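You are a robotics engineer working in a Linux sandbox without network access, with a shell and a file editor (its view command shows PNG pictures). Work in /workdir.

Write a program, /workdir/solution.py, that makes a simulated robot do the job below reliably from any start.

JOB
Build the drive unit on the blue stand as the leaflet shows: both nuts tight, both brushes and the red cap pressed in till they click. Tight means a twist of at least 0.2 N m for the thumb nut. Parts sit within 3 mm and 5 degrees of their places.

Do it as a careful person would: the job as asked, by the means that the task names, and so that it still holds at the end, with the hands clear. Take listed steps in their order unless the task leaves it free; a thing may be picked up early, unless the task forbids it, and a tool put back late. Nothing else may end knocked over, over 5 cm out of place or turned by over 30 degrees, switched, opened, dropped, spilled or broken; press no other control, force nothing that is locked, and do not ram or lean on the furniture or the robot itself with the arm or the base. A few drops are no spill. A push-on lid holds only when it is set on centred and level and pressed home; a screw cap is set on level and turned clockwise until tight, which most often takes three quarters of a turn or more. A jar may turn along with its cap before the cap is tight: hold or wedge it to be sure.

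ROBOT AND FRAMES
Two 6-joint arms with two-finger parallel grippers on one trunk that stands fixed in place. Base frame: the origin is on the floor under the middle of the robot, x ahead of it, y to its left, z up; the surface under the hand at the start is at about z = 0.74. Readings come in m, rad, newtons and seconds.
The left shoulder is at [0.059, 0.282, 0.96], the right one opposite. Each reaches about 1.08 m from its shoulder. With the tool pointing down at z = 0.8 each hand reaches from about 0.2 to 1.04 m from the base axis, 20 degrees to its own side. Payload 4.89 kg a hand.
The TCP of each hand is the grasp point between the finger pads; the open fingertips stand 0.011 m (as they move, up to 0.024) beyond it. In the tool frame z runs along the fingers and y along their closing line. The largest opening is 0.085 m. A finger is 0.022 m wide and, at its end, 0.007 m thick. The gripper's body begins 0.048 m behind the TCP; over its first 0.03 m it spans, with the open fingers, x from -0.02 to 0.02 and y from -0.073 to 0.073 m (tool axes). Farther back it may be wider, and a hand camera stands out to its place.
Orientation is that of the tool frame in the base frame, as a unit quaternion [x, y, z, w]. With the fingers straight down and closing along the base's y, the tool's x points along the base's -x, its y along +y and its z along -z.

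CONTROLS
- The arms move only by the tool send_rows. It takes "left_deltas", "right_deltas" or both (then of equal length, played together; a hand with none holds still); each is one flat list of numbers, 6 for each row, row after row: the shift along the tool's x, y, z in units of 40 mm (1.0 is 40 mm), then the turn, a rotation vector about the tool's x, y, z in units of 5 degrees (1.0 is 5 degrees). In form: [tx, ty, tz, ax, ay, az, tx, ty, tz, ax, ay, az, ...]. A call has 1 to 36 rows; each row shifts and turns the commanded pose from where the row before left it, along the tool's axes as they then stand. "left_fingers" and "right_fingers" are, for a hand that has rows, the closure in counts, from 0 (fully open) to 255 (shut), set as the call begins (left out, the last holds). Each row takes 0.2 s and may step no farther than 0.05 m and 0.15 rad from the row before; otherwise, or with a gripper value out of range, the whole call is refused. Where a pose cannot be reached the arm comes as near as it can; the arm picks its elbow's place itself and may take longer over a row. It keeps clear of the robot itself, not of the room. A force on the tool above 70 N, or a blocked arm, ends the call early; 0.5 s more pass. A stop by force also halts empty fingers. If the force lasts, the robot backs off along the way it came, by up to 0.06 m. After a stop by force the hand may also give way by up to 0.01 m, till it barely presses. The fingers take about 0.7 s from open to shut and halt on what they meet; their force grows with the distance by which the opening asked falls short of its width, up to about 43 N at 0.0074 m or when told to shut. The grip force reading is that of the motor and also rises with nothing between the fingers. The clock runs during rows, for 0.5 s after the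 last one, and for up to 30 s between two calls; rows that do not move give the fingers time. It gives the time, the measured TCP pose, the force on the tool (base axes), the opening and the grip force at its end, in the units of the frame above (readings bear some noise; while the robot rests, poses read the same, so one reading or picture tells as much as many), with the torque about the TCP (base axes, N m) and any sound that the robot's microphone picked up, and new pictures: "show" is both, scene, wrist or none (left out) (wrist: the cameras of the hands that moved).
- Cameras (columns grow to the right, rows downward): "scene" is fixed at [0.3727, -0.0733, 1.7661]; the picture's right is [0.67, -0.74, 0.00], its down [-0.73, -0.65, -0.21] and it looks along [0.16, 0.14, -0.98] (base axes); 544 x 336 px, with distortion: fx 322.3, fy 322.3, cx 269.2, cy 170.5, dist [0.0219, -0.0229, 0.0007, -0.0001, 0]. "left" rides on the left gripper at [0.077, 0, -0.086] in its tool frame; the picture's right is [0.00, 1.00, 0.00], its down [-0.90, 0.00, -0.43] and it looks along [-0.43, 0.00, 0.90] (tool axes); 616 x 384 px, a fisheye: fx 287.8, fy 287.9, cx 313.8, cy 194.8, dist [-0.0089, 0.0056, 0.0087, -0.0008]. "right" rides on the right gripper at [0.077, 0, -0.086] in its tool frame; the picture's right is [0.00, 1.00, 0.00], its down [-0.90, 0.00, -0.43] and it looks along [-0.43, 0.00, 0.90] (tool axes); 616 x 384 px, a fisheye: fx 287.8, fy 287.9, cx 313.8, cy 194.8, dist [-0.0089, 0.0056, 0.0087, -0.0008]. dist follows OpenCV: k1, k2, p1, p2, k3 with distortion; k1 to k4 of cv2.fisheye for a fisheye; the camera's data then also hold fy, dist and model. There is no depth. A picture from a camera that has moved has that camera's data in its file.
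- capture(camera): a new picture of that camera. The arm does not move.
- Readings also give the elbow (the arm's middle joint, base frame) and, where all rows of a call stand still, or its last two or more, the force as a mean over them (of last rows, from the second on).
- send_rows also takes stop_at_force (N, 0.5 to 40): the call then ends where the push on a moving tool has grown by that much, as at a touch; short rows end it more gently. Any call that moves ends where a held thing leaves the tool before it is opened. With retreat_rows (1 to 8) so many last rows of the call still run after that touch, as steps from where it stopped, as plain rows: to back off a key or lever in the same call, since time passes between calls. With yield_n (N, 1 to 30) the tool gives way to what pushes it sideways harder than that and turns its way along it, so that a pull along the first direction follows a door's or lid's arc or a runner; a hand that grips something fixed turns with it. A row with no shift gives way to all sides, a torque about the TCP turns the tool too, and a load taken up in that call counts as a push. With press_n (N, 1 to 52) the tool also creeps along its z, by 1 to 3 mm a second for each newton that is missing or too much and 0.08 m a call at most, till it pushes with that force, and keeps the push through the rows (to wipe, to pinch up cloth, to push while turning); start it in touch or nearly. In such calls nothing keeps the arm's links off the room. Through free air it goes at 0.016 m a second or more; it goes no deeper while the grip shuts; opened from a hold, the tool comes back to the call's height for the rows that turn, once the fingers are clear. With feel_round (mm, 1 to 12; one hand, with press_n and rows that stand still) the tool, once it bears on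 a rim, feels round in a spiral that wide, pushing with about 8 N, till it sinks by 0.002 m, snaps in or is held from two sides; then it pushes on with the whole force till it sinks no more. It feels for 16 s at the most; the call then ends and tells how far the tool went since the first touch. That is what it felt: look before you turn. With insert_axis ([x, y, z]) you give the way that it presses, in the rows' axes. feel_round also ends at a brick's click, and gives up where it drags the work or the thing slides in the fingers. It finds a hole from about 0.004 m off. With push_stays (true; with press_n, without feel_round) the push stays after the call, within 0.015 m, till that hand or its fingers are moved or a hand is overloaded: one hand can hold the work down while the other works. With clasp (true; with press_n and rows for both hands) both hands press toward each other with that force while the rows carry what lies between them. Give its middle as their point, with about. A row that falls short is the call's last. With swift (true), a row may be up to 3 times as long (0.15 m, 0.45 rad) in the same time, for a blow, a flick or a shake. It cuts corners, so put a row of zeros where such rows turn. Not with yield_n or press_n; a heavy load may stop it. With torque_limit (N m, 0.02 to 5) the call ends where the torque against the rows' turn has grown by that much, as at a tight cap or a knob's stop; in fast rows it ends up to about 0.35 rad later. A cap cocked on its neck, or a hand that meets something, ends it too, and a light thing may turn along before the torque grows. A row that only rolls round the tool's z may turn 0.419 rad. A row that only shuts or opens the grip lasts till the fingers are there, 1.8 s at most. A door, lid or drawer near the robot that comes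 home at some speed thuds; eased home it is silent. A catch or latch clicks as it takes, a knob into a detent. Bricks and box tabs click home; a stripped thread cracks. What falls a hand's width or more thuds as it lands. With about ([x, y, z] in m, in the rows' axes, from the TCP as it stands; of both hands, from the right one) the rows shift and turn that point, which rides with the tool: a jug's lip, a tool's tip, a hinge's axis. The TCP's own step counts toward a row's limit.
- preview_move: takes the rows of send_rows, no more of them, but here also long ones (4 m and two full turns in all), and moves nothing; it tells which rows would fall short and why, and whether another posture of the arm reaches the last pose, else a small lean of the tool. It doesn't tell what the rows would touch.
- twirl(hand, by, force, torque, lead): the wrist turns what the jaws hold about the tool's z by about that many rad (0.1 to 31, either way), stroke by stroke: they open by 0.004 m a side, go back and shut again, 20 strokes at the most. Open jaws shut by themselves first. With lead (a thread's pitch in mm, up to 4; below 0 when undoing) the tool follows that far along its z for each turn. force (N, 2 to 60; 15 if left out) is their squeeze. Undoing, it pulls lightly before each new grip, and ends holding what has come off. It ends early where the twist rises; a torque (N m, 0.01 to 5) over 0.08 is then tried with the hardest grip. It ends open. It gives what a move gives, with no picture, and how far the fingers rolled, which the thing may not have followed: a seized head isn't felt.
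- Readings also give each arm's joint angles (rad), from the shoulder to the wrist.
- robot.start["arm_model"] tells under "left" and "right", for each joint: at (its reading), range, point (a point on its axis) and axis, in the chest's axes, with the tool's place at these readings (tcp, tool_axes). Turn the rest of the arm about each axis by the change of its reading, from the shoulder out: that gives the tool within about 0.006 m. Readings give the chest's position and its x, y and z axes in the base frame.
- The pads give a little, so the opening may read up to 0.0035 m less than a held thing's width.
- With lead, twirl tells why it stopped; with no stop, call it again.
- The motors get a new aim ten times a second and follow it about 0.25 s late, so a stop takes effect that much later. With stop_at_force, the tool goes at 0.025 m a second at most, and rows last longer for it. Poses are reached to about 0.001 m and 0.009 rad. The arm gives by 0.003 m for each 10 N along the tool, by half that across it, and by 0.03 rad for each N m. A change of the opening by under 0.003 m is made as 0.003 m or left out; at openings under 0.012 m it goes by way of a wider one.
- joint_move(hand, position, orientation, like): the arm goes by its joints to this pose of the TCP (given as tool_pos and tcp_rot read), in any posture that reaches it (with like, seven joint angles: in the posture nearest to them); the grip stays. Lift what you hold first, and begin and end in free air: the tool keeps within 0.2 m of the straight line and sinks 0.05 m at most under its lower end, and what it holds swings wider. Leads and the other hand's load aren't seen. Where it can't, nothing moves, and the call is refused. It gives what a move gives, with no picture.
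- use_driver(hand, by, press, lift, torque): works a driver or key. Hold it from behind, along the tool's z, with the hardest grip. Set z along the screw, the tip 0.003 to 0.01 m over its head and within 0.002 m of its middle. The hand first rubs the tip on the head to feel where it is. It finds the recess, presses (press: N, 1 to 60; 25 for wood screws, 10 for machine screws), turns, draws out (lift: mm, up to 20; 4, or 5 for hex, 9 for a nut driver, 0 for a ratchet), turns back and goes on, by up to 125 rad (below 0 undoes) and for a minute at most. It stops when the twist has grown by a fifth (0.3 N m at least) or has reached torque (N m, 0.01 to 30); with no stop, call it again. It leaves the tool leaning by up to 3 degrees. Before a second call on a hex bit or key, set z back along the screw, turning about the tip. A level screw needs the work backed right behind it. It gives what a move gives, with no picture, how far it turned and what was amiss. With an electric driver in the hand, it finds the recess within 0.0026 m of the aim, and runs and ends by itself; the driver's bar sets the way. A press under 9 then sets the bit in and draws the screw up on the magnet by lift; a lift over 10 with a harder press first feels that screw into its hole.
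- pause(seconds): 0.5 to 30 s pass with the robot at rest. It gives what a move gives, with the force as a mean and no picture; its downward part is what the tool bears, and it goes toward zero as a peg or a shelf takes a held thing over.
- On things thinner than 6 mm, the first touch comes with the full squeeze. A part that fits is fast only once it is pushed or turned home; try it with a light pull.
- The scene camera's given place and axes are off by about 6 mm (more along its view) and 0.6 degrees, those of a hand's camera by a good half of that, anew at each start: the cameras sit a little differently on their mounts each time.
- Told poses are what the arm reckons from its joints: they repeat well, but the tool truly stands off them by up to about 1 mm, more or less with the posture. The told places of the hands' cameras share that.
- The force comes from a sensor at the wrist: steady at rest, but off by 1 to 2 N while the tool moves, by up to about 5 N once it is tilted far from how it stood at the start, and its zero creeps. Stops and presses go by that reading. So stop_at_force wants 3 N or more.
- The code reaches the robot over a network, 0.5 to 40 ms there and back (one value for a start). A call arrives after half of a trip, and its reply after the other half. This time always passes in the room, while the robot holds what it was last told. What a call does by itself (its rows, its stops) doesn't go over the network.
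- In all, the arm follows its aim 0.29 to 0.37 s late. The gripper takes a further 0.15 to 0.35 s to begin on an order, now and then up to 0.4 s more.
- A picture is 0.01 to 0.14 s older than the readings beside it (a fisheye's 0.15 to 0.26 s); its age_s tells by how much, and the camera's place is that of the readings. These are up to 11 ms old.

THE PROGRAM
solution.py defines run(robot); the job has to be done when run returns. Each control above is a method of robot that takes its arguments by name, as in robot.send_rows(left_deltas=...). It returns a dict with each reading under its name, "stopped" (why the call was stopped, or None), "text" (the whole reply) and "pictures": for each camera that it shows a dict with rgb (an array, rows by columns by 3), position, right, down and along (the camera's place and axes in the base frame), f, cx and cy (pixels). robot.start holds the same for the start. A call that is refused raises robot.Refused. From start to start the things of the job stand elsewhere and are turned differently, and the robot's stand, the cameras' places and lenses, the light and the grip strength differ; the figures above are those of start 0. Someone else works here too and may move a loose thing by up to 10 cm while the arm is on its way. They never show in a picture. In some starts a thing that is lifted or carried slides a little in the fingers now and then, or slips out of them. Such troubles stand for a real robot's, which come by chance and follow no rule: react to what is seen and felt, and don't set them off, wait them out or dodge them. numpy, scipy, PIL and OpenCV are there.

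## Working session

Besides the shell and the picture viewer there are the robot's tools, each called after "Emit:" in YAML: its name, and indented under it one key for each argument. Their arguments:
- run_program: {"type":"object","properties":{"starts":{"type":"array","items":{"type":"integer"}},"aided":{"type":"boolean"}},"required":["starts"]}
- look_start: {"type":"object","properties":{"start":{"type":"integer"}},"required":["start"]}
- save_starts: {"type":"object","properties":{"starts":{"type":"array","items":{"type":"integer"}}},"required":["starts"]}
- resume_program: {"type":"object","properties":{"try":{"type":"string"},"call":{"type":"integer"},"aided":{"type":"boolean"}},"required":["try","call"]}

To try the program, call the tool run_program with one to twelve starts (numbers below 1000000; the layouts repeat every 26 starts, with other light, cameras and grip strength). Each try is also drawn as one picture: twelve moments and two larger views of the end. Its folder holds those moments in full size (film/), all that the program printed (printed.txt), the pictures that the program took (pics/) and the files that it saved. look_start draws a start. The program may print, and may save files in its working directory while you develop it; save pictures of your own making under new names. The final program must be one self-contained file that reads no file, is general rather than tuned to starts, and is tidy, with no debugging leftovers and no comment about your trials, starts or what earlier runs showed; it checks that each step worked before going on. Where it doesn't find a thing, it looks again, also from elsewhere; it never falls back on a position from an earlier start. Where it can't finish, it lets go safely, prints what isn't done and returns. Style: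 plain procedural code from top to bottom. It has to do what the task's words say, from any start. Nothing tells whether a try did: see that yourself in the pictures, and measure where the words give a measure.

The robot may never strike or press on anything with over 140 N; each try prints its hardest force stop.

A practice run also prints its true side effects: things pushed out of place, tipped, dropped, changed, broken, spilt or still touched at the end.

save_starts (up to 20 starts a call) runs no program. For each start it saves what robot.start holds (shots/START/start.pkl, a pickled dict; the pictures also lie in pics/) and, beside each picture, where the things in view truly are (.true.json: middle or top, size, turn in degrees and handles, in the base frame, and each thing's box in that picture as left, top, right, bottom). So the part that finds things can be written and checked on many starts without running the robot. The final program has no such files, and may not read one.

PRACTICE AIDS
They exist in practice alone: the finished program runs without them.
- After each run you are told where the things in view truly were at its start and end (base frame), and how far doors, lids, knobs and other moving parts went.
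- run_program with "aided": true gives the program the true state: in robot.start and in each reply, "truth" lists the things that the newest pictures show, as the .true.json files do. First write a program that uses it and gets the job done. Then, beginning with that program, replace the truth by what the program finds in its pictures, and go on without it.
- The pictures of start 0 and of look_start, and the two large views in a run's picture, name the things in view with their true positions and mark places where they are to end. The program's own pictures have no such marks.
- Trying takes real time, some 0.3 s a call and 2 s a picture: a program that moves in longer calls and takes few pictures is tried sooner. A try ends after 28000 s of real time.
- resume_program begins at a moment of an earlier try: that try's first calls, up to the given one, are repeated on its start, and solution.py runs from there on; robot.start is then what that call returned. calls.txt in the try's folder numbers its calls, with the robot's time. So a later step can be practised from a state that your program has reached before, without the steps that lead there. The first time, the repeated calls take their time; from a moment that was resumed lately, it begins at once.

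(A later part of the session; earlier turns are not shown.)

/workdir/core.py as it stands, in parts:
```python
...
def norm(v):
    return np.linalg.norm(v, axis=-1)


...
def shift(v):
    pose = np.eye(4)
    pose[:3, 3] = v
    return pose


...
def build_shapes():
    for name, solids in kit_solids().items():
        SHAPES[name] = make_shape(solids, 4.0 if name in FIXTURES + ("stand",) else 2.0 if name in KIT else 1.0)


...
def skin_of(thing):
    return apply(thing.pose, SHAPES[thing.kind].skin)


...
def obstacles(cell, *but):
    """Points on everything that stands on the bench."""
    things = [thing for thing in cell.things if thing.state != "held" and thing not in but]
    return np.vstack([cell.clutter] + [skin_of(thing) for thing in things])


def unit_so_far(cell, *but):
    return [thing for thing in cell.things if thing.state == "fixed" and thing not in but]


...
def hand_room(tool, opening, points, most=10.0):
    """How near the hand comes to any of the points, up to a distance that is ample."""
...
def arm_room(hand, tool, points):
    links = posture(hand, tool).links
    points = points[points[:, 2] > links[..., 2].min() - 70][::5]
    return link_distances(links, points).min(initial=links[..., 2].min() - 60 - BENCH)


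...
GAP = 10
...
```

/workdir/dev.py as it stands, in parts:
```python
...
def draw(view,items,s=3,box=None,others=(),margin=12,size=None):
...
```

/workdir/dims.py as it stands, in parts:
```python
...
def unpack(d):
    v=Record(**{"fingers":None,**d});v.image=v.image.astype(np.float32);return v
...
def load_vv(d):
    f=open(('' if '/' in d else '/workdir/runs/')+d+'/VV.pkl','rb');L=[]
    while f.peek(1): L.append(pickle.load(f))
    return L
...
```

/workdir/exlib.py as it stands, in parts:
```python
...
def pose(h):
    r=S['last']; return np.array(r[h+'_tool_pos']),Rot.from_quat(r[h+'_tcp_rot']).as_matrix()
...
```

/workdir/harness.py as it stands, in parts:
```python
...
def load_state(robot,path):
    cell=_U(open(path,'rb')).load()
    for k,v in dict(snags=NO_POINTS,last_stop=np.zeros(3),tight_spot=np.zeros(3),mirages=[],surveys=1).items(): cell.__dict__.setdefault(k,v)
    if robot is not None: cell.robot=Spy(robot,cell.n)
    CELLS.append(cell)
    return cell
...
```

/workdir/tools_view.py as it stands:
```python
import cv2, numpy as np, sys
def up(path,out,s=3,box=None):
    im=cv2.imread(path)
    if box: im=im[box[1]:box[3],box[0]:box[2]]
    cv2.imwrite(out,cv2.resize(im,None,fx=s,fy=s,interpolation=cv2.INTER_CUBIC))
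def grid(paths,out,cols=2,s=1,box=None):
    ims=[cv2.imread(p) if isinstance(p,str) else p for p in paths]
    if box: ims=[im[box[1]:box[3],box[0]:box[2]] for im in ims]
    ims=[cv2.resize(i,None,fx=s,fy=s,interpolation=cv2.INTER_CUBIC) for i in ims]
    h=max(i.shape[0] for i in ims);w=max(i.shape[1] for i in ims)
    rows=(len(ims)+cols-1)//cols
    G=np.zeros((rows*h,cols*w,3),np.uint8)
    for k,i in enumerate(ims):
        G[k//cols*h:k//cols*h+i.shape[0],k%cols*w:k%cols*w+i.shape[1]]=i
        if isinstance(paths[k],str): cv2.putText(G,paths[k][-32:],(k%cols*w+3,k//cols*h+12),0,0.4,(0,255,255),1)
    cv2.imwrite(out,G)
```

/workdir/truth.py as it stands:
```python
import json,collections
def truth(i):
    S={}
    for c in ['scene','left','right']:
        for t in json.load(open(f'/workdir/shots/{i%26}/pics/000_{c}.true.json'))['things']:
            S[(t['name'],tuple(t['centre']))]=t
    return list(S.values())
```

View /workdir/view/a.png

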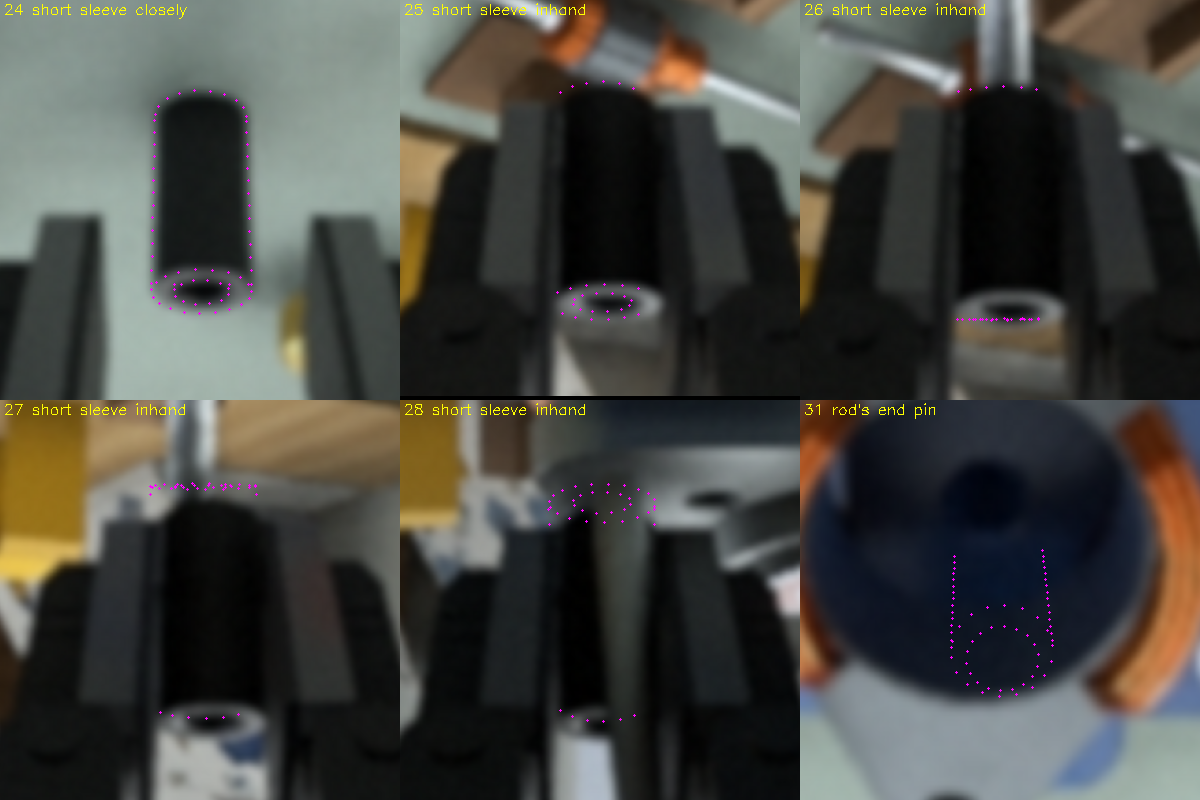

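```bash
cd /workdir; cat > t28.py <<'EOF'
import glob,re,numpy as np
n=0
for d in sorted(glob.glob('runs/02[6-9]_start*')+glob.glob('runs/03*_start*')):
    kind=None;prev=''
    for l in open(d+'/printed.txt'):
        m=re.match(r'\s+PLAN (\D+?) (left|right) (\S+)',l)
        if m: kind=m.group(1);pitch=m.group(3)
        m=re.match(r'\s+inhand \[(.*?)\] \[(.*?)\] (\S+) (\S+) (\S+) #(\d+)',l)
        if m and kind!='armature':
            n+=1
            t=np.array(m.group(1).split(),float);r=np.array(m.group(2).split(),float)
            if np.linalg.norm(r)>4.5 or np.linalg.norm(t)>2: print(d[5:],kind,pitch,'after',prev,t.round(1),r.round(0),m.group(4),m.group(5),'#'+m.group(6))
        w=l.split()
        if w and w[0] in('grasp','advanced','felt','inhand','before'): prev=w[0]
print(n)
EOF
python3 t28.py; cat src/40_fit.py
```

```text
026_start0 bearing 0 after grasp [ 0.1  0.7 -2.3] [-0.  2. -0.] 0.59 0.23 #24
026_start0 bearing 0 after inhand [ 0.1  0.9 -2.1] [-0.  1. -0.] 0.67 0.37 #25
026_start0 bearing 0 after grasp [ 0.   0.7 -2.6] [0. 1. 0.] 0.65 0.21 #67
026_start0 bearing 0 after inhand [-0.   0.9 -2.5] [0. 0. 0.] 0.71 0.25 #68
026_start0 washer 0 after grasp [-0.   0.1 -0.2] [ 0.  5. -0.] 0.52 0.50 #85
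027_start38 nut -60 after advanced [ 2.   0.2 -3.4] [0. 4. 0.] 0.55 0.55 #101
027_start38 collar -45 after grasp [-0.3 -0.   1.2] [ 0. 10.  0.] 0.67 0.60 #111
027_start38 collar -45 after inhand [-0.3  0.   1.5] [ 0. 12.  0.] 0.73 0.65 #112
027_start39 field 0 after advanced [-0.1 -0.   2.8] [-0. -0.  2.] 0.54 0.43 #22
028_start30 shield 0 after grasp [-3.3  0.1  9.7] [ 0.  0. -5.] 0.54 0.48 #1
028_start30 field 0 after grasp [ 0.6  0.5 10.4] [ 0. -0.  0.] 0.28 0.13 #21
028_start30 long sleeve 75 after grasp [-0.   0.3 -0. ] [0. 5. 0.] 0.43 0.31 #40
028_start30 long sleeve 75 after advanced [-0.1  0.2 -0.3] [-0. -5.  0.] 0.50 0.46 #42
028_start30 washer 0 after felt [-0.  0. -3.] [-0.  0.  0.] 0.08 0.02 #101
028_start30 washer 0 after advanced [ 0.3 -0.   0. ] [ 0. -5.  0.] 0.04 -0.02 #104
028_start30 washer 0 after advanced [-1.2 -0.1 -0. ] [-0. 18.  0.] 0.42 0.41 #111
028_start30 washer 0 after advanced [0.8 0.  2.9] [-0. -0.  0.] 0.22 0.19 #117
028_start44 shield 0 after inhand [-0.3  0.1 10. ] [-0. -0. -0.] 0.70 0.64 #2
028_start44 short sleeve -60 after grasp [-0.5  0.   0.2] [ -0. -10.  -0.] 0.68 0.53 #13
028_start44 short sleeve -60 after inhand [-0.5  0.3  0.2] [-1. -9. -0.] 0.67 0.53 #14
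028_start44 brush 90 after grasp [ 0.8 -0.   5.7] [-0. 17.  0.] 0.44 0.42 #93
029_start107 brush 90 after grasp [0.7 0.1 4.8] [ 0. 16. -0.] 0.46 0.42 #83
029_start113 long sleeve -75 after grasp [0.3 0.  0.3] [ -0. -12.   0.] -0.05 -0.06 #40
029_start116 bracket 30 after advanced [0.6 0.4 0.2] [ 1.  6. -1.] 0.58 0.53 #48
029_start116 cap -120 after grasp [-1.2  0.4 -2. ] [-1.  3. -1.] 0.52 0.11 #114
030_start114 short sleeve -30 after advanced [-2.5  0.   1. ] [-0.  1. -0.] 0.73 0.36 #14
030_start118 short sleeve 30 after advanced [-5.3 -0.1  8.5] [ 0. -1. -0.] 0.58 0.54 #18
030_start118 washer 0 after grasp [-0.  -0.  -3.2] [-0.  0.  0.] 0.51 0.39 #86
030_start120 field 0 after grasp [-0.2  0.4  2.7] [-0. -0.  4.] 0.52 0.46 #20
030_start120 field 0 after inhand [-0.2  0.4  2.7] [-0. -0.  4.] 0.57 0.51 #21
030_start120 long sleeve 75 after advanced [0.6 0.  2.1] [-0. -0.  0.] 0.54 0.54 #33
030_start120 cap 0 after grasp [ 0.1  0.2 -2.6] [ 0. -2.  0.] 0.77 0.49 #106
030_start120 cap 0 after inhand [ 0.1  0.3 -2.5] [ 0. -2.  0.] 0.82 0.54 #107
032_start126 short sleeve 30 after grasp [ 1.5  0.2 -2.7] [ 0. -0.  0.] 0.53 0.50 #11
032_start126 short sleeve 30 after inhand [ 1.5  0.3 -2.7] [ 0. -0.  0.] 0.66 0.65 #12
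032_start127 long sleeve 0 after inhand [ 0.2  0.1 -2.8] [ 0. -2.  0.] 0.33 0.20 #31
032_start140 washer 0 after grasp [-0.   0.1 -3.1] [0. 0. 0.] 0.44 0.32 #66
033_start110 shield 0 after grasp [3.8 0.5 6. ] [-0. -0.  6.] 0.72 0.36 #1
033_start110 shield 0 after inhand [3.9 0.6 5.6] [-0. -0.  6.] 0.71 0.37 #2
033_start110 fan 0 after grasp [0.  0.3 3.2] [ 0. -2. -0.] 0.67 0.55 #94
033_start110 fan 0 after inhand [0.  0.4 3.3] [ 0. -2. -0.] 0.71 0.57 #95
033_start112 short sleeve 75 after grasp [-2.7  0.1  0.5] [-0. -3.  0.] 0.61 0.58 #16
034_start117 shield 0 after grasp [0.2 0.3 3.3] [-0.  0. -0.] 0.71 0.69 #3
034_start117 shield 0 after inhand [0.2 0.3 3.4] [-1.  0. -0.] 0.71 0.70 #4
034_start128 short sleeve 75 after grasp [-2.8 -0.   0.4] [ 0. -3. -0.] 0.64 0.62 #10
035_start30 short sleeve -60 after grasp [ 0.4 -0.  -1.6] [ -0. -11.  -0.] 0.66 0.46 #18
035_start30 short sleeve -60 after inhand [ 0.3 -0.  -1.7] [ -0. -12.  -0.] 0.73 0.47 #19
035_start30 short sleeve -30 after advanced [-0.3 -0.   0.4] [-0. 18. -0.] 0.70 0.53 #26
035_start30 short sleeve -30 after felt [ 0.4  0.  -0.4] [-0. 17. -0.] 0.52 0.42 #27
035_start30 short sleeve -30 after advanced [ 0.2  0.  -0.3] [-0. 18. -0.] 0.20 0.17 #28
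756
# ---------------------------------------------------------------- fitting a shape to pictures

def in_sight(view, points, others):
    seen = look_up(view.free, project(view, points)) > 0
    if view.fingers is not None:
        seen &= ~behind_fingers(view, points)
    for thing in others:
        if seen.any():
            back = inverse(thing.pose)
            seen[seen] = ~hidden_by(SHAPES[thing.kind], apply(back, points[seen]), apply(back, view.pose[:3, 3]), 3.0)
    return seen


def visible_edges(shape, pose, view, others=(), most=220):
    """The numbers of the shape's edge samples that show in a view."""
    eye = apply(inverse(pose), view.pose[:3, 3])
    first, second = (np.einsum("ij,ij->i", face, eye - shape.points) > 0 for face in shape.faces)
    chosen = np.flatnonzero(np.where(shape.sharp, True, first != second))
    chosen = chosen[thinned(len(chosen), 2 * most)]
    lifted = shape.points[chosen] + 0.7 * shape.outward[chosen]
    shown = ~hidden_by(shape, lifted, eye)
    chosen = chosen[shown][in_sight(view, apply(pose, lifted[shown]), others)]
    return chosen[thinned(len(chosen), most)]


def edge_lines(shape, pose, view, chosen):
    """For edge samples: their places, pixels, normals in the picture, and pixels across per millimetre moved."""
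    points = apply(pose, shape.points[chosen])
    pixels = project(view, points + np.vstack([np.zeros(3), 0.1 * np.eye(3)])[:, None])
    slopes = (pixels[1:] - pixels[0]) / 0.1
    along = np.einsum("kij,ik->ij", slopes, shape.tangents[chosen] @ pose[:3, :3].T)
    across = unit(along[:, ::-1] * (1, -1))
    return points, pixels[0], across, np.einsum("kij,ij->ik", slopes, across)


def nearest_steps(view, pixels, across, reach):
    """How far along its normal the picture steps near each pixel, and how clear that step is (0 to 1)."""
    step = 0.5 if reach < 3 else 1.0
    offsets = np.arange(-np.ceil(reach / step) - 2, np.ceil(reach / step) + 3) * step
    samples = pixels[:, None] + across[:, None] * offsets[:, None]
    aside = (across[:, ::-1] * (1, -1))[:, None]
    profile = sum(cv2.remap(view.image, (samples + side * aside).astype(np.float32), None, cv2.INTER_LINEAR,
                            borderMode=cv2.BORDER_REPLICATE) for side in (-1, 0, 1)) / 3
    change = (profile[:, 2:] - profile[:, :-2]) / (2 * step)
    grey = change.mean(-1)
    strength = np.sqrt(grey ** 2 + 2 * np.sum((change - grey[..., None]) ** 2, -1))
    before, here, after = strength[:, :-2], strength[:, 1:-1], strength[:, 2:]
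    nearness = np.exp(-0.7 * (offsets[2:-2] / reach) ** 2)
    merit = np.where((here >= before) & (here > after), here / (here + 8), 0) * nearness
    rows, best = np.arange(len(pixels)), merit.argmax(1)
    before, here, after = before[rows, best], here[rows, best], after[rows, best]
    fine = np.clip(0.5 * (after - before) / np.maximum(2 * here - before - after, 1e-6), -0.5, 0.5)
    return offsets[2:-2][best] + fine * step, np.where(merit[rows, best] > 0, np.clip((here - 1.5) / 4, 0, 1), 0)


def edge_equations(shape, pose, view, chosen, reach, about):
    """Rows of least squares for a small shift and turn (degrees, about a point) of the shape."""
    points, pixels, across, slopes = edge_lines(shape, pose, view, chosen)
    misses, clarity = nearest_steps(view, pixels, across, reach)
    return np.hstack([slopes, np.radians(np.cross(points - about, slopes))]), misses, clarity


def robust_solve(rows, misses, weights, scale, prior, pull):
    answer = np.zeros(rows.shape[1])
    for spread in (2 * scale, scale, scale):
        trust = weights / (1 + ((misses - rows @ answer) / spread) ** 2) ** 2
        answer = np.linalg.solve((rows.T * trust) @ rows + prior, (rows.T * trust) @ misses + prior @ pull)
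    return answer


FREE = (20, 20, 20, 40, 40, 40)
FLAT = (20, 20, 0.01, 0.01, 0.01, 40)


def fit(kind, pose, views, others=(), reaches=(4, 3, 2, 1.5), slack=FREE, axes=np.eye(3), about=None):
    """The pose at which a shape's edges lie best on the pictures' edges.

    slack tells how far it is likely to be off the given pose, along the given axes and about them through a point.
    """
    shape, start = SHAPES[kind], pose
    pivot = shape.middle if about is None else apply(inverse(pose), about)
    both = np.kron(np.eye(2), axes)
    prior = both @ np.diag(4 / np.square(slack, dtype=float)) @ both.T
    for reach in reaches:
        chosen = [(view, visible_edges(shape, pose, view, others)) for view in views]
        for _ in range(2):
            middle = apply(pose, pivot)
            blocks = [edge_equations(shape, pose, view, edges, reach, middle) for view, edges in chosen if len(edges)]
            if not blocks:
                return pose
            rows, misses, clarity = (np.concatenate(column) for column in zip(*blocks))
            pull = np.r_[apply(start, pivot) - middle, turn_of(start @ inverse(pose))]
            change = robust_solve(rows, misses, clarity, 0.5 * reach, prior, pull)
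            pose = shift(change[:3]) @ turn(change[3:], middle) @ pose
    return pose


def edge_match(kind, pose, views, others=()):
    """The share of a shape's visible edges that the pictures bear out."""
    shape, hits = SHAPES[kind], [np.zeros(6)]
    for view in views:
        chosen = visible_edges(shape, pose, view, others)
        if len(chosen):
            _, pixels, across, _ = edge_lines(shape, pose, view, chosen)
            misses, clarity = nearest_steps(view, pixels, across, 2)
            hits.append(clarity * np.exp(-0.5 * (misses / 0.9) ** 2))
    return float(np.concatenate(hits).mean())


def fit_mount(views, mount, stand):
    """Where the camera truly sits on the hand, from views of the stand from several sides."""
    shape = SHAPES["stand"]
    prior = np.diag(4 / np.square(np.r_[20, 20, 0.01, 0.01, 0.01, 20, 3, 3, 3, 0.5, 0.5, 0.5]))
    for reach in (9, 7, 5, 4, 3, 2, 2, 1.5, 1.5):
        blocks = []
        for view in views:
            chosen = visible_edges(shape, stand, view, most=400)
            rows, misses, clarity = edge_equations(shape, stand, view, chosen, reach, stand[:3, 3])
            swing = rows[:, 3:] + np.radians(np.cross(stand[:3, 3] - view.pose[:3, 3], rows[:, :3]))
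            axes = view.pose[:3, :3]
            blocks.append((np.hstack([rows, -rows[:, :3] @ axes, -swing @ axes]), misses, clarity))
        rows, misses, clarity = (np.concatenate(column) for column in zip(*blocks))
        back = inverse(mount) @ NOMINAL_MOUNT
        change = robust_solve(rows, misses, clarity, 0.5 * reach, prior, np.r_[np.zeros(6), back[:3, 3], turn_of(back)])
        stand = shift(change[:3]) @ turn(change[3:6], stand[:3, 3]) @ stand
        mount = mount @ shift(change[6:9]) @ turn(change[9:])
        for view in views:
            view.pose = view.tool @ mount
    return mount, stand
```

```bash
cd /workdir; cat src/35_colours.py | sed -n '1,200p'; sed -n '/def likeness/,/^def guesses/p' src/45_find.py; cat t19.py; sed -n '/def behind_fingers/,/^def /p' src/30_camera.py; sed -n '/def hand_boxes/,/^def /p' src/*.py; grep -n "sleeve" src/25_parts.py
```

```text
# ---------------------------------------------------------------- colours

# Relative to the bench: the two ends of each colour's range of tints, its spread, its range of brightness.
PALETTE = {
    GREEN: ((-0.015, -0.015), (0.003, 0.004), 0.022, (-0.7, 0.4)),
    WOOD: ((0.26, -0.14), (0.38, -0.38), 0.04, (-1.3, 0.1)),
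    BLUE: ((-0.08, 0.27), (-0.6, 0.62), 0.06, (-1.6, 0.6)),
    GOLD: ((0.12, -0.24), (0.4, -1.5), 0.08, (-1.6, 0.9)),
    COPPER: ((0.5, -0.34), (0.85, -1.0), 0.08, (-1.6, 0.9)),
    RED: ((0.42, 0.03), (1.2, -0.2), 0.08, (-1.2, 0.9)),
    DARK: ((0.02, 0.03), (0.09, 0.07), 0.05, (-4.0, -0.8)),
    PALE: ((0.06, 0.045), (0.14, 0.04), 0.035, (-0.45, 0.9)),
}


def tones(image):
    """Logarithms of red over green, blue over green, and brightness."""
    red, green, blue = (np.log(image[..., channel] + 8) for channel in range(3))
    return red - green, blue - green, np.maximum(np.maximum(red, green), blue)


def bench_tint(views):
    """The bench's pale green as one camera shows it; all other colours are judged against it."""
    samples = np.column_stack(tones(np.vstack([view.image[20:220:4, 150:-150:4].reshape(-1, 3) for view in views])))
    samples = samples[(samples[:, 2] > 4.4) & (samples[:, 2] < 5.55), :2]
    tint = np.array([-0.08, -0.06])
    for width in (0.15, 0.1, 0.06, 0.03, 0.03, 0.02, 0.02):
        weights = np.exp(-0.5 * np.sum(((samples - tint) / width) ** 2, 1))
        tint = (weights @ samples + tint) / (weights.sum() + 1)
    return tint


def colour_layers(view):
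    """For each colour of the palette, how likely each pixel is to have it, from 0 to 255."""
    if view.colours is None:
        red, blue, light = tones(view.image)
        red, blue = red - np.float32(view.tint[0]), blue - np.float32(view.tint[1])
        bench = light[(np.hypot(red, blue) < 0.025) & (light > 4.3) & (view.free > 0)]
        light = light - np.float32(np.percentile(np.r_[bench, np.full(1500, 5.15)], 65))
        layers = np.full((IRON + 1, *light.shape), 1e-4, np.float32)
        for colour, ((r0, b0), (r1, b1), spread, (dim, bright)) in PALETTE.items():
            redder, bluer = r1 - r0, b1 - b0
            share = np.clip(((red - r0) * redder + (blue - b0) * bluer) / (redder ** 2 + bluer ** 2), 0, 1)
            off = ((red - r0 - share * redder) ** 2 + (blue - b0 - share * bluer) ** 2) / spread ** 2
            off = 1 + (off + ((light - np.clip(light, dim, bright)) / 0.14) ** 2) / 6
            layers[colour] = 0.05 / spread / np.square(off * off)
        view.colours = (255 * layers / layers.sum(0)).astype(np.uint8)
        view.colours[IRON] = view.colours[DARK] + view.colours[PALE]
    return view.colours


def likeness(kind, pose, views, others=()):
    return (colour_match(kind, pose, views, others) + edge_match(kind, pose, views, others)) / 2


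def middle_of(thing):
    return apply(thing.pose, SHAPES[thing.kind].middle)


def skin_of(thing):
    return apply(thing.pose, SHAPES[thing.kind].skin)


def things_near(things, place, distance):
    return [thing for thing in things if norm(middle_of(thing) - place) < SHAPES[thing.kind].radius + distance]


def best_views(views, place, count):
    showing = [view for view in views if look_up(view.free, project(view, place))]
    return sorted(showing, key=lambda view: norm(view.pose[:3, 3] - place))[:count]


def overlap(thing, others):
    """The share of a thing that would lie inside other things, their holes, or the bench."""
    shape = SHAPES[thing.kind]
    points = apply(thing.pose, np.vstack([shape.skin[:200], (shape.skin - 2 * shape.normals)[:200]]))
    inside = points[:, 2] < BENCH - 1.5
    for other in others:
        shape = SHAPES[other.kind]
        inside |= colour_at(Record(grid=shape.core, origin=shape.origin), apply(inverse(other.pose), points))
    return inside.mean()


def supports(kind, place, known):
    """The heights of the flat surfaces that a thing at this place could rest on."""
    heights = [BENCH]
    for thing in known:
        spots = apply(inverse(thing.pose), np.column_stack([circle(8, *place[:2], corners=8), np.full(8, BENCH + 3)]))
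        if thing.kind in FIXTURES + ("stand",) and kind not in FIXTURES and colour_at(SHAPES[thing.kind], spots).any():
            heights.append(BENCH + (6 if thing.kind == "stand" else 9))
            if thing.kind == "board" and kind in PEDESTALS:
                heights.append(heights[-1] + PEDESTALS[kind])
    return heights


def examine(kind, poses, views, known):
    """Fits each of several poses at one place, and gives the thing that explains the pictures best."""
    shape = SHAPES[kind]
    place = apply(poses[0], shape.middle)
    views = best_views(views, place, 6 if shape.radius > 60 else 4)
    near = things_near(known, place, shape.radius + 15)
    tall = [thing for thing in near if thing.kind != "board"]
    reaches = (12, 8, 5, 3, 2, 1.5) if kind == "board" else (5, 4, 3, 2, 1.5)
    options = []
    for pose in poses:
        free = [] if kind in FIXTURES else [fit(kind, pose, views, tall, reaches, (5, 5, 4, 6, 6, 10))]
        axis, flat = pose[:3, 2], []
        square = axis * ((0, 0, 1) if abs(axis[2]) > 0.7 else (1, 1, 0))
        if angle_between(axis, square) < 9 and kind != "armature":
            pose = turn(swing_to(axis, square), apply(pose, shape.middle)) @ pose
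            lowest = apply(pose, shape.corners)[:, 2].min()
            flat = [fit(kind, shift((height - lowest) * Z) @ pose, views, tall, reaches, FLAT)
                    for height in supports(kind, place, near)]
        free = [a for a in free if all(np.abs(apply(a - b, shape.corners)[:, 2]).max() > 2.2
                                       or norm(apply(a - b, shape.middle)[:2]) > 1.5 for b in flat)]
        for fitted, bonus in [(fitted, 0) for fitted in free] + [(fitted, 0.04) for fitted in flat]:
            thing = Record(kind=kind, pose=fitted, state="loose")
            thing.score = likeness(kind, fitted, views, tall) - overlap(thing, near) + bonus
            options.append(thing)
    return max(options, key=lambda thing: thing.score + 0.02 * thing.pose[2, 2])


def find_things(volume, views, wanted, known, allowed, fallen=False):
    """Looks for the wanted kinds of things, the large ones first, as they may hide or mimic small ones."""
    found = []
    for kind in sorted(set(wanted), key=SEARCH_ORDER.index):
        count, free, options, chosen = wanted.count(kind), allowed.copy(), [], []
        for thing in known + found:
            if thing.kind not in FIXTURES + ("stand", "armature") and SHAPES[kind].radius < 25:
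                free &= ~footprint(volume, thing)
            elif thing.kind in FIXTURES and kind in FIXTURES:
                free &= ~grown(footprint(volume, thing), 20)
        for poses in guesses(volume, kind, free, fallen, count + 14):
            options.append(examine(kind, poses, views, known + found))
            chosen = []
            for thing in sorted(options, key=lambda thing: -thing.score):
                if len(chosen) < count and thing.score > 0.5 and overlap(thing, chosen) < 0.1 and all(
                        norm(middle_of(thing) - middle_of(other)) > 12 for other in chosen):
                    chosen.append(thing)
            if len(chosen) == count and chosen[-1].score > (0.66 if len(options) > count + 1 else 0.8):
                break
        found += chosen
        LOG.append((kind, options, chosen))
    return found


def backdrop(volume, stand):
    """How far each cell lies behind the foot of a leaflet that stands at the back of the bench."""
    ahead = volume.places[..., 0] - stand.pose[0, 3]
    covered = (volume.cells[GREEN, 0] < 110).astype(np.uint8)
    covered = cv2.morphologyEx(covered, cv2.MORPH_OPEN, np.ones((9, 61), np.uint8))
    covered = np.cumprod((covered & (ahead > 160))[::-1], 0)[::-1]
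    return CELL * np.cumsum(covered, 0)


def footprint(volume, thing):
    marks = np.zeros(volume.places.shape[:2], np.uint8)
    cells = np.round((skin_of(thing)[:, :2] - volume.places[0, 0]) / CELL).astype(int)
    marks[tuple(cells[np.all((cells >= 0) & (cells < marks.shape), 1)].T)] = 1
    return cv2.morphologyEx(marks, cv2.MORPH_CLOSE, np.ones((7, 7), np.uint8)) > 0


LOG = []


# replay armature in-hand fits from logs: dir, index, nominal pitch
from dims import *
import sys
build_shapes();core.note=lambda *a,**k:None
base=load_state(None,'s20_78.pkl');base.things=[]
ims=[]
for d,ns,pitch in (('028_start30',(27,29,30,32,34),-75),('028_start30',(51,53,55),-75),('028_start30',(62,64,65,67),-75),('028_start30',(75,76,77),-75),('028_start45',(26,28),-75),('027_start45',(37,39,41,43),60),('027_start45',(52,54,56),60),('027_start34',(27,28,29),75),('027_start38',(30,31,32),-75),('028_start44',(29,31,32),-75),('027_start39',(26,27,28),-75)):
    VV=load_vv(d);g=min([g for g in grips('armature') if g.pitch==pitch and g.droop],key=lambda g:g.cost+abs(apply(g.pose,(0,0,118))[2]-16))
    hand=base.hands[0];hand.grip=g.pose;plan=Record(thing=Record(kind='armature'),hand=hand,grip=g)
    st=load_state(None,sorted(glob.glob(f'runs/{d}/state_*.pkl'),key=lambda s:int(s.split('_')[-1][:-4]))[-1])
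    base.things=[t for t in st.things if t.state=='fixed' and t.kind in('stand','shield','field','short sleeve')]
    for n in ns:
        v=unpack(VV[n][2]);hand.pose=v.tool;t=time.time();G,mv,cl=seen_grip(base,plan,[v],False);hand.grip=G
        print(d,n,f"comm {apply(G,(0,0,118)).round(1)} tip {G[:3,3].round(1)} ang {np.degrees(np.arctan2(G[0,2],-G[2,2])):.1f} moved {mv:.1f} s{likeness('armature',v.tool@G,[v]):.2f} {time.time()-t:.1f}s")
        if n==ns[0]: ims.append(draw(v,[('armature',v.tool@G)],size=400,margin=22))
grid(ims[:8],'view/a.png',cols=4)
def behind_fingers(view, points):
    """A held part can show in front of the fingers, so here each line of sight is followed."""
    back = inverse(view.tool)
    eye = apply(back, view.pose[:3, 3])
    shares = (view.fingers - eye)[..., None] / (apply(back, points) - eye + 1e-9).T
    enter, leave = shares.min(1).max(1), shares.max(1).min(1)
    return np.any(enter < np.minimum(leave, 1), 0)


def hand_boxes(opening):
    """The hand as boxes in the tool frame: lowest corners and highest corners."""
    half, tip = opening / 2, tip_reach(opening)
    finger = [(-11, half, tip - 38, 11, half + 7, tip), (-8, half, tip - 38, 8, half + 13, tip - 6),
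              (-15, half, tip - 60, 15, half + 31, tip - 38), (-20, 0.5 * half, -62, 20, 50 + 0.56 * half, tip - 58)]
    mirrored = [(a, -e, c, d, -b, f) for a, b, c, d, e, f in finger]
    body = [(-20, -60 - 0.32 * half, -100, 20, 60 + 0.32 * half, -56), (-16, -30, -100, 16, 30, -48),
            (-38, -38, -200, 38, 38, -99), (-56, -17, -121, -20, 17, -82), (38, -15, -126, 100, 15, -82)]
    boxes = np.array(finger + mirrored + body, float)
    return boxes[:, :3], boxes[:, 3:]


def project(view, points):
39:        "short sleeve": [rod(12.7, 0, 27, DARK), rod(7, 0, 27, AIR)],
40:        "long sleeve": [rod(12.9, 0, 35, PALE), rod(7, 0, 35, AIR)],
63:KIT = ["shield", "short sleeve", "short sleeve", "bearing", "field", "long sleeve", "long sleeve", "armature",
```

```bash
cd /workdir; cat > vv2.py <<'EOF'
from dims import *
import sys
build_shapes();ims=[];C={}
for a in sys.argv[1:]:
    d,n=a.split(':');d=d.replace('_','_start')
    if d not in C: C={d:load_vv('runs/'+d)}
    k,tag,v,p=C[d][int(n)]
    im=draw(unpack(v),[(k,p)],size=330,margin=22);cv2.putText(im,f'{a} {k} {tag}',(3,14),0,.45,(0,255,255),1);ims.append(im)
grid(ims,'view/a.png',cols=min(4,len(ims)))
EOF
python3 vv2.py 035_30:17 035_30:18 035_30:21 030_114:14 030_118:17 030_118:18 032_126:11 033_112:16 034_128:10 029_107:83 027_38:111 029_116:114
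```

```text
(no output)
```

View /workdir/view/a.png

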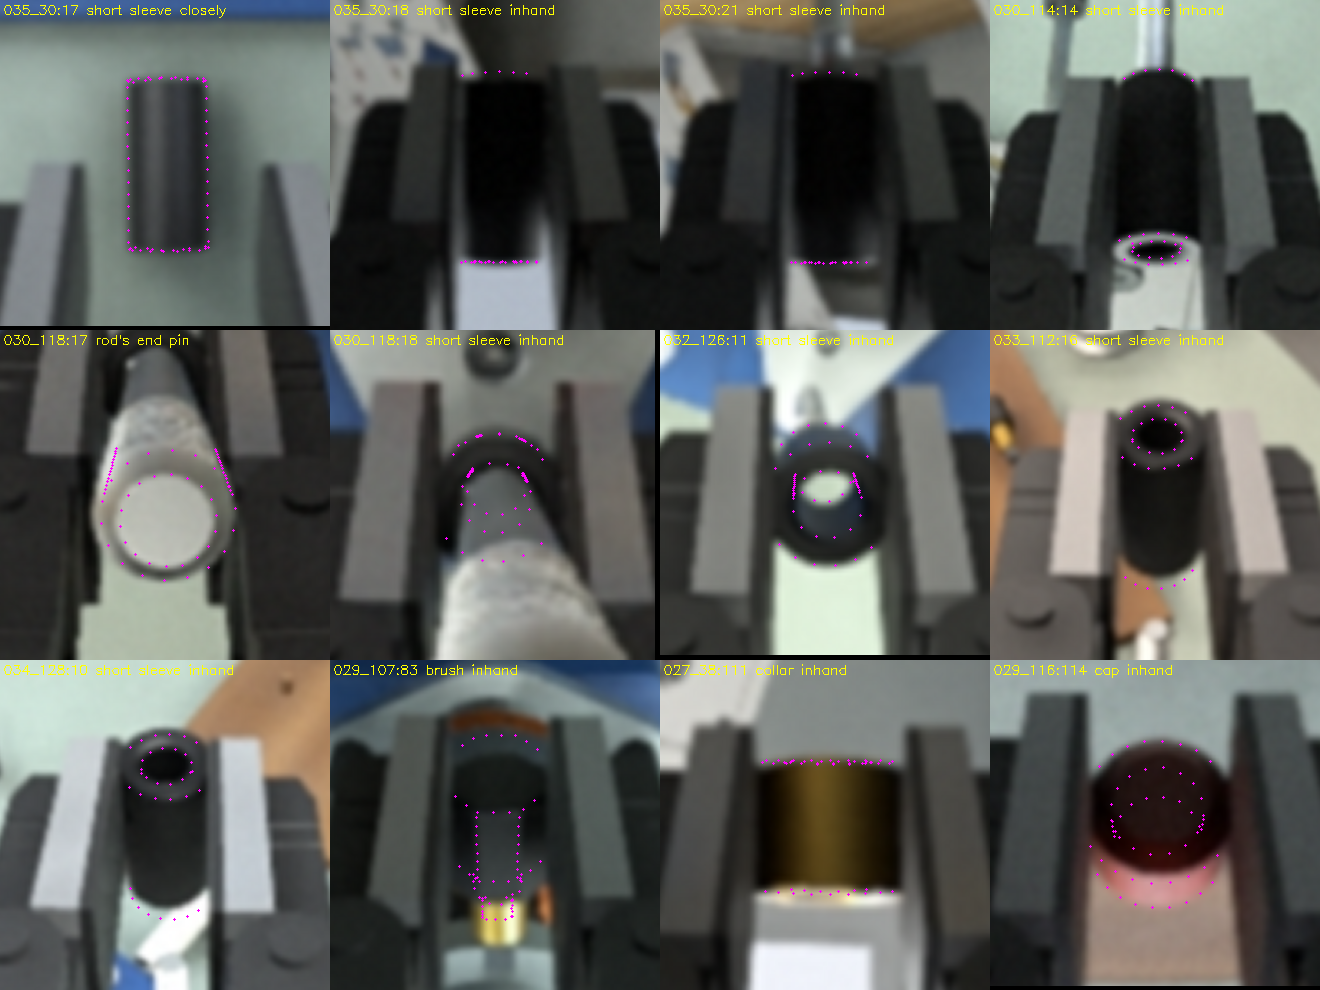

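```bash
cd /workdir; sed -n '/pushed brush/,/press 5.80/p' runs/035_start27/printed.txt | cut -c1-330; ls runs/035_start27 | tr '\n' ' '; sed -n '/def run_views/,/^def /p;/def load_vv/,/^def /p;/def unpack/,/^def /p;/def draw/,/^def /p' dims.py dev.py; ls runs/035_start27/pics | tail -90 | tr '\n' ' '
```

```text
   pushed brush [ -3.94 -46.58  12.83] [-90.   0.   0.] [-25.57  -0.01   1.37] F[1.6 1.8 1.5] Tz-0.03 o0.0 ['stopped in row 8 ( FORCE']
   search brush [(array([597.,  -1., 753.]), np.float64(0.64), 90)]
   truth brush []
   PLAN brush right -30 13.70 [ 1.93  9.03 13.2 ] False
   closely [-0.15  0.58  0.  ] 0.65 0.74 #79
Setback: the fingers met something on their way to the brush
== state 475: brush  2149s cpu193 clock947
   PLAN brush left -30 13.70 [ 2.24  8.79 17.  ] True
   closely [ 0.02 -0.14 -0.  ] 0.66 0.69 #80
   grasp  F[-0.3  3.7  4. ] Tz-0.22 o14.1 ['hardest press of base, trunk or arm so far: 69 N', 'stops so far: 1']
   inhand [-0.13  0.16  0.03] [-0.87 -1.87  0.57] -11 0.59 0.59 #81
   before [-0.55 20.43  0.77]
   advanced [ 1.15  1.63 -0.33] 0.00 F[ 1.1 -1.3 -0.3] Tz-0.19 o14.1 ['hardest press of base, trunk or arm so far: 69 N', 'stops so far: 1']
== state 497: brush  2257s cpu201 clock1006
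   press 5.80 [0.5 0.3] 11.66 [-0.18  0.52] F[ 0.6 -0.5  0.8] Tz-0.06 o0.0 ['hardest press of base, trunk or arm so far: 69 N', 'stops so far: 1']
VV.pkl calls.txt film film.png pics printed.txt solution.py state_112.pkl state_133.pkl state_152.pkl state_170.pkl state_188.pkl state_213.pkl state_231.pkl state_249.pkl state_267.pkl state_288.pkl state_307.pkl state_325.pkl state_344.pkl state_367.pkl state_394.pkl state_475.pkl state_497.pkl state_533.pkl state_552.pkl state_570.pkl state_588.pkl def unpack(d):
    v=Record(**{"fingers":None,**d});v.image=v.image.astype(np.float32);return v
def close_sets():
def load_vv(d):
    f=open(('' if '/' in d else '/workdir/runs/')+d+'/VV.pkl','rb');L=[]
    while f.peek(1): L.append(pickle.load(f))
    return L
def states(d): return sorted(glob.glob(f'/workdir/runs/{d}/state_*.pkl'),key=lambda s:int(s.split('_')[-1][:-4]))
def run_views(d,cell,a,b,opening=85):
    V=[]
    for f in sorted(glob.glob(f'/workdir/runs/{d}/pics/*.png')):
        n,h=os.path.basename(f)[:-4].split('_')
        if a<=int(n)<=b and h!='scene':
            p=cam.load(f);hand=cell.hands[h=='right'];R=cam.Rc(p)@NOMINAL_MOUNT[:3,:3].T
            V.append(make_view(p,Record(held=None,pose=shift(p['position']*1000-R@NOMINAL_MOUNT[:3,3]+hand.offset),opening=opening,tint=hand.tint,mount=hand.mount)))
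    return V
def replay_search(cell,kind,place,V):
def draw(view,items,s=3,box=None,others=(),margin=12,size=None):
    "items: (kind,pose); returns BGR crop with edge dots"
    P=[]
    for kind,pose in items:
        sh=SHAPES[kind];ch=visible_edges(sh,pose,view,others,most=500);P.append(project(view,apply(pose,sh.points[ch])))
    if box is None:
        A=np.vstack([project(view,apply(p,SHAPES[k].corners)) for k,p in items]);c=(A.min(0)+A.max(0))/2;r=(A.max(0)-A.min(0)).max()/2+margin
        box=[int(x) for x in (*(c-r),*(c+r))]
    if size: s=size/max(box[2]-box[0],box[3]-box[1])
    M=np.array([[s,0,-s*box[0]],[0,s,-s*box[1]]],float)
    im=cv2.warpAffine(view.image,M,(int(s*(box[2]-box[0])),int(s*(box[3]-box[1]))),flags=cv2.INTER_CUBIC)
    im=np.clip(im,0,255).astype(np.uint8)[:,:,::-1].copy()
    for k,p in enumerate(P):
        for q in p: cv2.circle(im,(int(round((q[0]-box[0])*s)),int(round((q[1]-box[1])*s))),1 if s>2 else 0,[(255,0,255),(0,0,255),(255,255,0),(0,255,0)][k%4],-1)
    return im
def rough_stand(V):
467_left.json 467_left.png 470_right.json 470_right.png 472_right.json 472_right.png 474_right.json 474_right.png 476_right.json 476_right.png 478_right.json 478_right.png 480_right.json 480_right.png 482_right.json 482_right.png 484_right.json 484_right.png 486_right.json 486_right.png 488_right.json 488_right.png 490_right.json 490_right.png 492_right.json 492_right.png 503_left.json 503_left.png 505_left.json 505_left.png 507_left.json 507_left.png 509_left.json 509_left.png 514_right.json 514_right.png 516_right.json 516_right.png 518_right.json 518_right.png 528_left.json 528_left.png 530_left.json 530_left.png 533_left.json 533_left.png 540_left.json 540_left.png 547_left.json 547_left.png 569_right.json 569_right.png 571_right.json 571_right.png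 573_right.json 573_right.png 579_right.json 579_right.png 584_right.json 584_right.png 589_left.json 589_left.png 591_left.json 591_left.png 593_left.json 593_left.png 599_left.json 599_left.png 604_left.json 604_left.png 607_left.json 607_left.png 609_left.json 609_left.png 611_left.json 611_left.png 617_left.json 617_left.png 623_left.json 623_left.png 626_left.json 626_left.png 628_left.json 628_left.png 630_left.json 630_left.png 636_left.json 636_left.png 641_left.json 641_left.png 
```

```bash
cd /workdir; sed -n '452,492p' runs/035_start27/calls.txt | cut -c1-200 | tr '\n' ';'; cat > t29.py <<'EOF'
from dims import *
build_shapes()
for n in (475,497):
    c=load_state(None,f'runs/035_start27/state_{n}.pkl');p=c.plan;S=c.stand.pose[:3,3]
    print(n,[l for l in c.reply['text'].split('\n') if 'hardest' in l or 'stops' in l])
    print(p.hand.name,'pick',(p.pick[:3,3]-S).round(),'z',p.pick[:3,2].round(2),'y',p.pick[:3,1].round(2),'x',p.pick[:3,0].round(2),'last_stop',(c.last_stop-p.pick[:3,3]).round(1))
    U=np.vstack([skin_of(t) for t in unit_so_far(c) if t is not p.thing]);O=obstacles(c,p.thing)
    for d in (0,5,10,15,22,28):
        t=p.pick@shift(-d*Z)
        print(d,[round(hand_room(shift(h*Z)@t,p.grip.width+GAP,U),1) for h in range(0,200,15)],round(hand_room(t,p.grip.width+GAP,O),1),round(arm_room(p.hand,t,O),1))
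    print([( (h.pose[:3,3]-S).round(),h.opening) for h in c.hands])
VV=load_vv('runs/035_start27')
grid([np.clip(unpack(VV[n][2]).image,0,255).astype(np.uint8)[:,:,::-1] for n in (79,80)],'view/a.png',cols=2)
EOF
python3 t29.py
```

```text
452 895.4 s send_rows;453 901.4 s send_rows;454 901.4 s capture;455 903.7 s send_rows;456 903.7 s capture;457 906.0 s send_rows;458 906.0 s capture;459 908.5 s send_rows;460 908.5 s capture;461 917.1 s send_rows;462 926.0 s send_rows;463 927.3 s send_rows;464 927.3 s capture;465 930.2 s send_rows;466 930.2 s capture;467 936.5 s send_rows;468 936.5 s capture;469 938.2 s send_rows;470 939.8 s send_rows;471 941.0 s send_rows;472 942.5 s pause;473 943.8 s send_rows;474 946.2 s send_rows;475 947.2 s pause;476 959.1 s send_rows;477 967.1 s send_rows;478 967.1 s capture;479 970.0 s send_rows;480 970.0 s capture;481 976.3 s send_rows;482 976.3 s capture;483 978.0 s send_rows;484 979.8 s send_rows;485 981.2 s send_rows;486 983.0 s send_rows;487 991.0 s send_rows;488 994.6 s send_rows;489 994.6 s capture;490 996.8 s send_rows;491 999.0 s send_rows;492 1000.4 s send_rows;475 ['hardest press of base, trunk or arm so far: 69 N', 'stops so far: 1']
right pick [-44. -53.  26.] z [ 0.86  0.07 -0.5 ] y [ 0.08 -1.    0.  ] x [0.5  0.04 0.87] last_stop [-5.6  0.6  5.5]
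0 [np.float64(0.2), np.float64(4.6), np.float64(6.2), np.float64(8.4), np.float64(8.1), np.float64(8.2), np.float64(7.7), np.float64(7.8), np.float64(4.3), np.float64(8.9), 10.0, 10.0, 10.0, 10.0] 0.2 4.9
5 [np.float64(2.4), np.float64(4.9), np.float64(8.1), 10.0, 10.0, 10.0, 10.0, 10.0, np.float64(8.0), 10.0, 10.0, 10.0, 10.0, 10.0] 2.4 7.5
10 [np.float64(4.9), np.float64(5.6), np.float64(9.9), 10.0, 10.0, 10.0, 10.0, 10.0, 10.0, 10.0, 10.0, 10.0, 10.0, 10.0] 4.9 10.1
15 [np.float64(5.4), np.float64(6.1), 10.0, 10.0, 10.0, 10.0, 10.0, 10.0, 10.0, 10.0, 10.0, 10.0, 10.0, 10.0] 5.4 12.7
22 [np.float64(6.3), np.float64(9.3), 10.0, 10.0, 10.0, 10.0, 10.0, 10.0, 10.0, 10.0, 10.0, 10.0, 10.0, 10.0] 6.3 16.3
28 [np.float64(9.0), 10.0, 10.0, 10.0, 10.0, 10.0, 10.0, 10.0, 10.0, 10.0, 10.0, 10.0, 10.0, 10.0] 9.0 19.4
[(array([-232.,  476.,  290.]), 84.8), (array([-62., -55., 198.]), 24.0)]
497 ['hardest press of base, trunk or arm so far: 69 N', 'stops so far: 1']
left pick [-46. -53.  26.] z [ 0.86  0.06 -0.5 ] y [ 0.07 -1.    0.  ] x [0.5  0.04 0.87] last_stop [-3.4  0.7  5.5]
0 [np.float64(0.3), np.float64(4.6), np.float64(6.3), np.float64(9.7), np.float64(9.2), np.float64(9.3), np.float64(9.1), np.float64(9.3), np.float64(5.4), 10.0, 10.0, 10.0, 10.0, 10.0] 0.3 10.0
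5 [np.float64(2.5), np.float64(5.2), np.float64(8.4), 10.0, 10.0, 10.0, 10.0, 10.0, np.float64(9.4), 10.0, 10.0, 10.0, 10.0, 10.0] 2.5 12.6
10 [np.float64(4.3), np.float64(5.6), np.float64(9.7), 10.0, 10.0, 10.0, 10.0, 10.0, 10.0, 10.0, 10.0, 10.0, 10.0, 10.0] 4.3 15.3
15 [np.float64(5.5), np.float64(6.8), 10.0, 10.0, 10.0, 10.0, 10.0, 10.0, 10.0, 10.0, 10.0, 10.0, 10.0, 10.0] 5.5 18.0
22 [np.float64(7.2), 10.0, 10.0, 10.0, 10.0, 10.0, 10.0, 10.0, 10.0, 10.0, 10.0, 10.0, 10.0, 10.0] 7.2 21.8
28 [10.0, 10.0, 10.0, 10.0, 10.0, 10.0, 10.0, 10.0, 10.0, 10.0, 10.0, 10.0, 10.0, 10.0] 10.0 25.1
[(array([ -0.,  60., 179.]), 24.0), (array([-224., -581.,  288.]), 24.0)]
```

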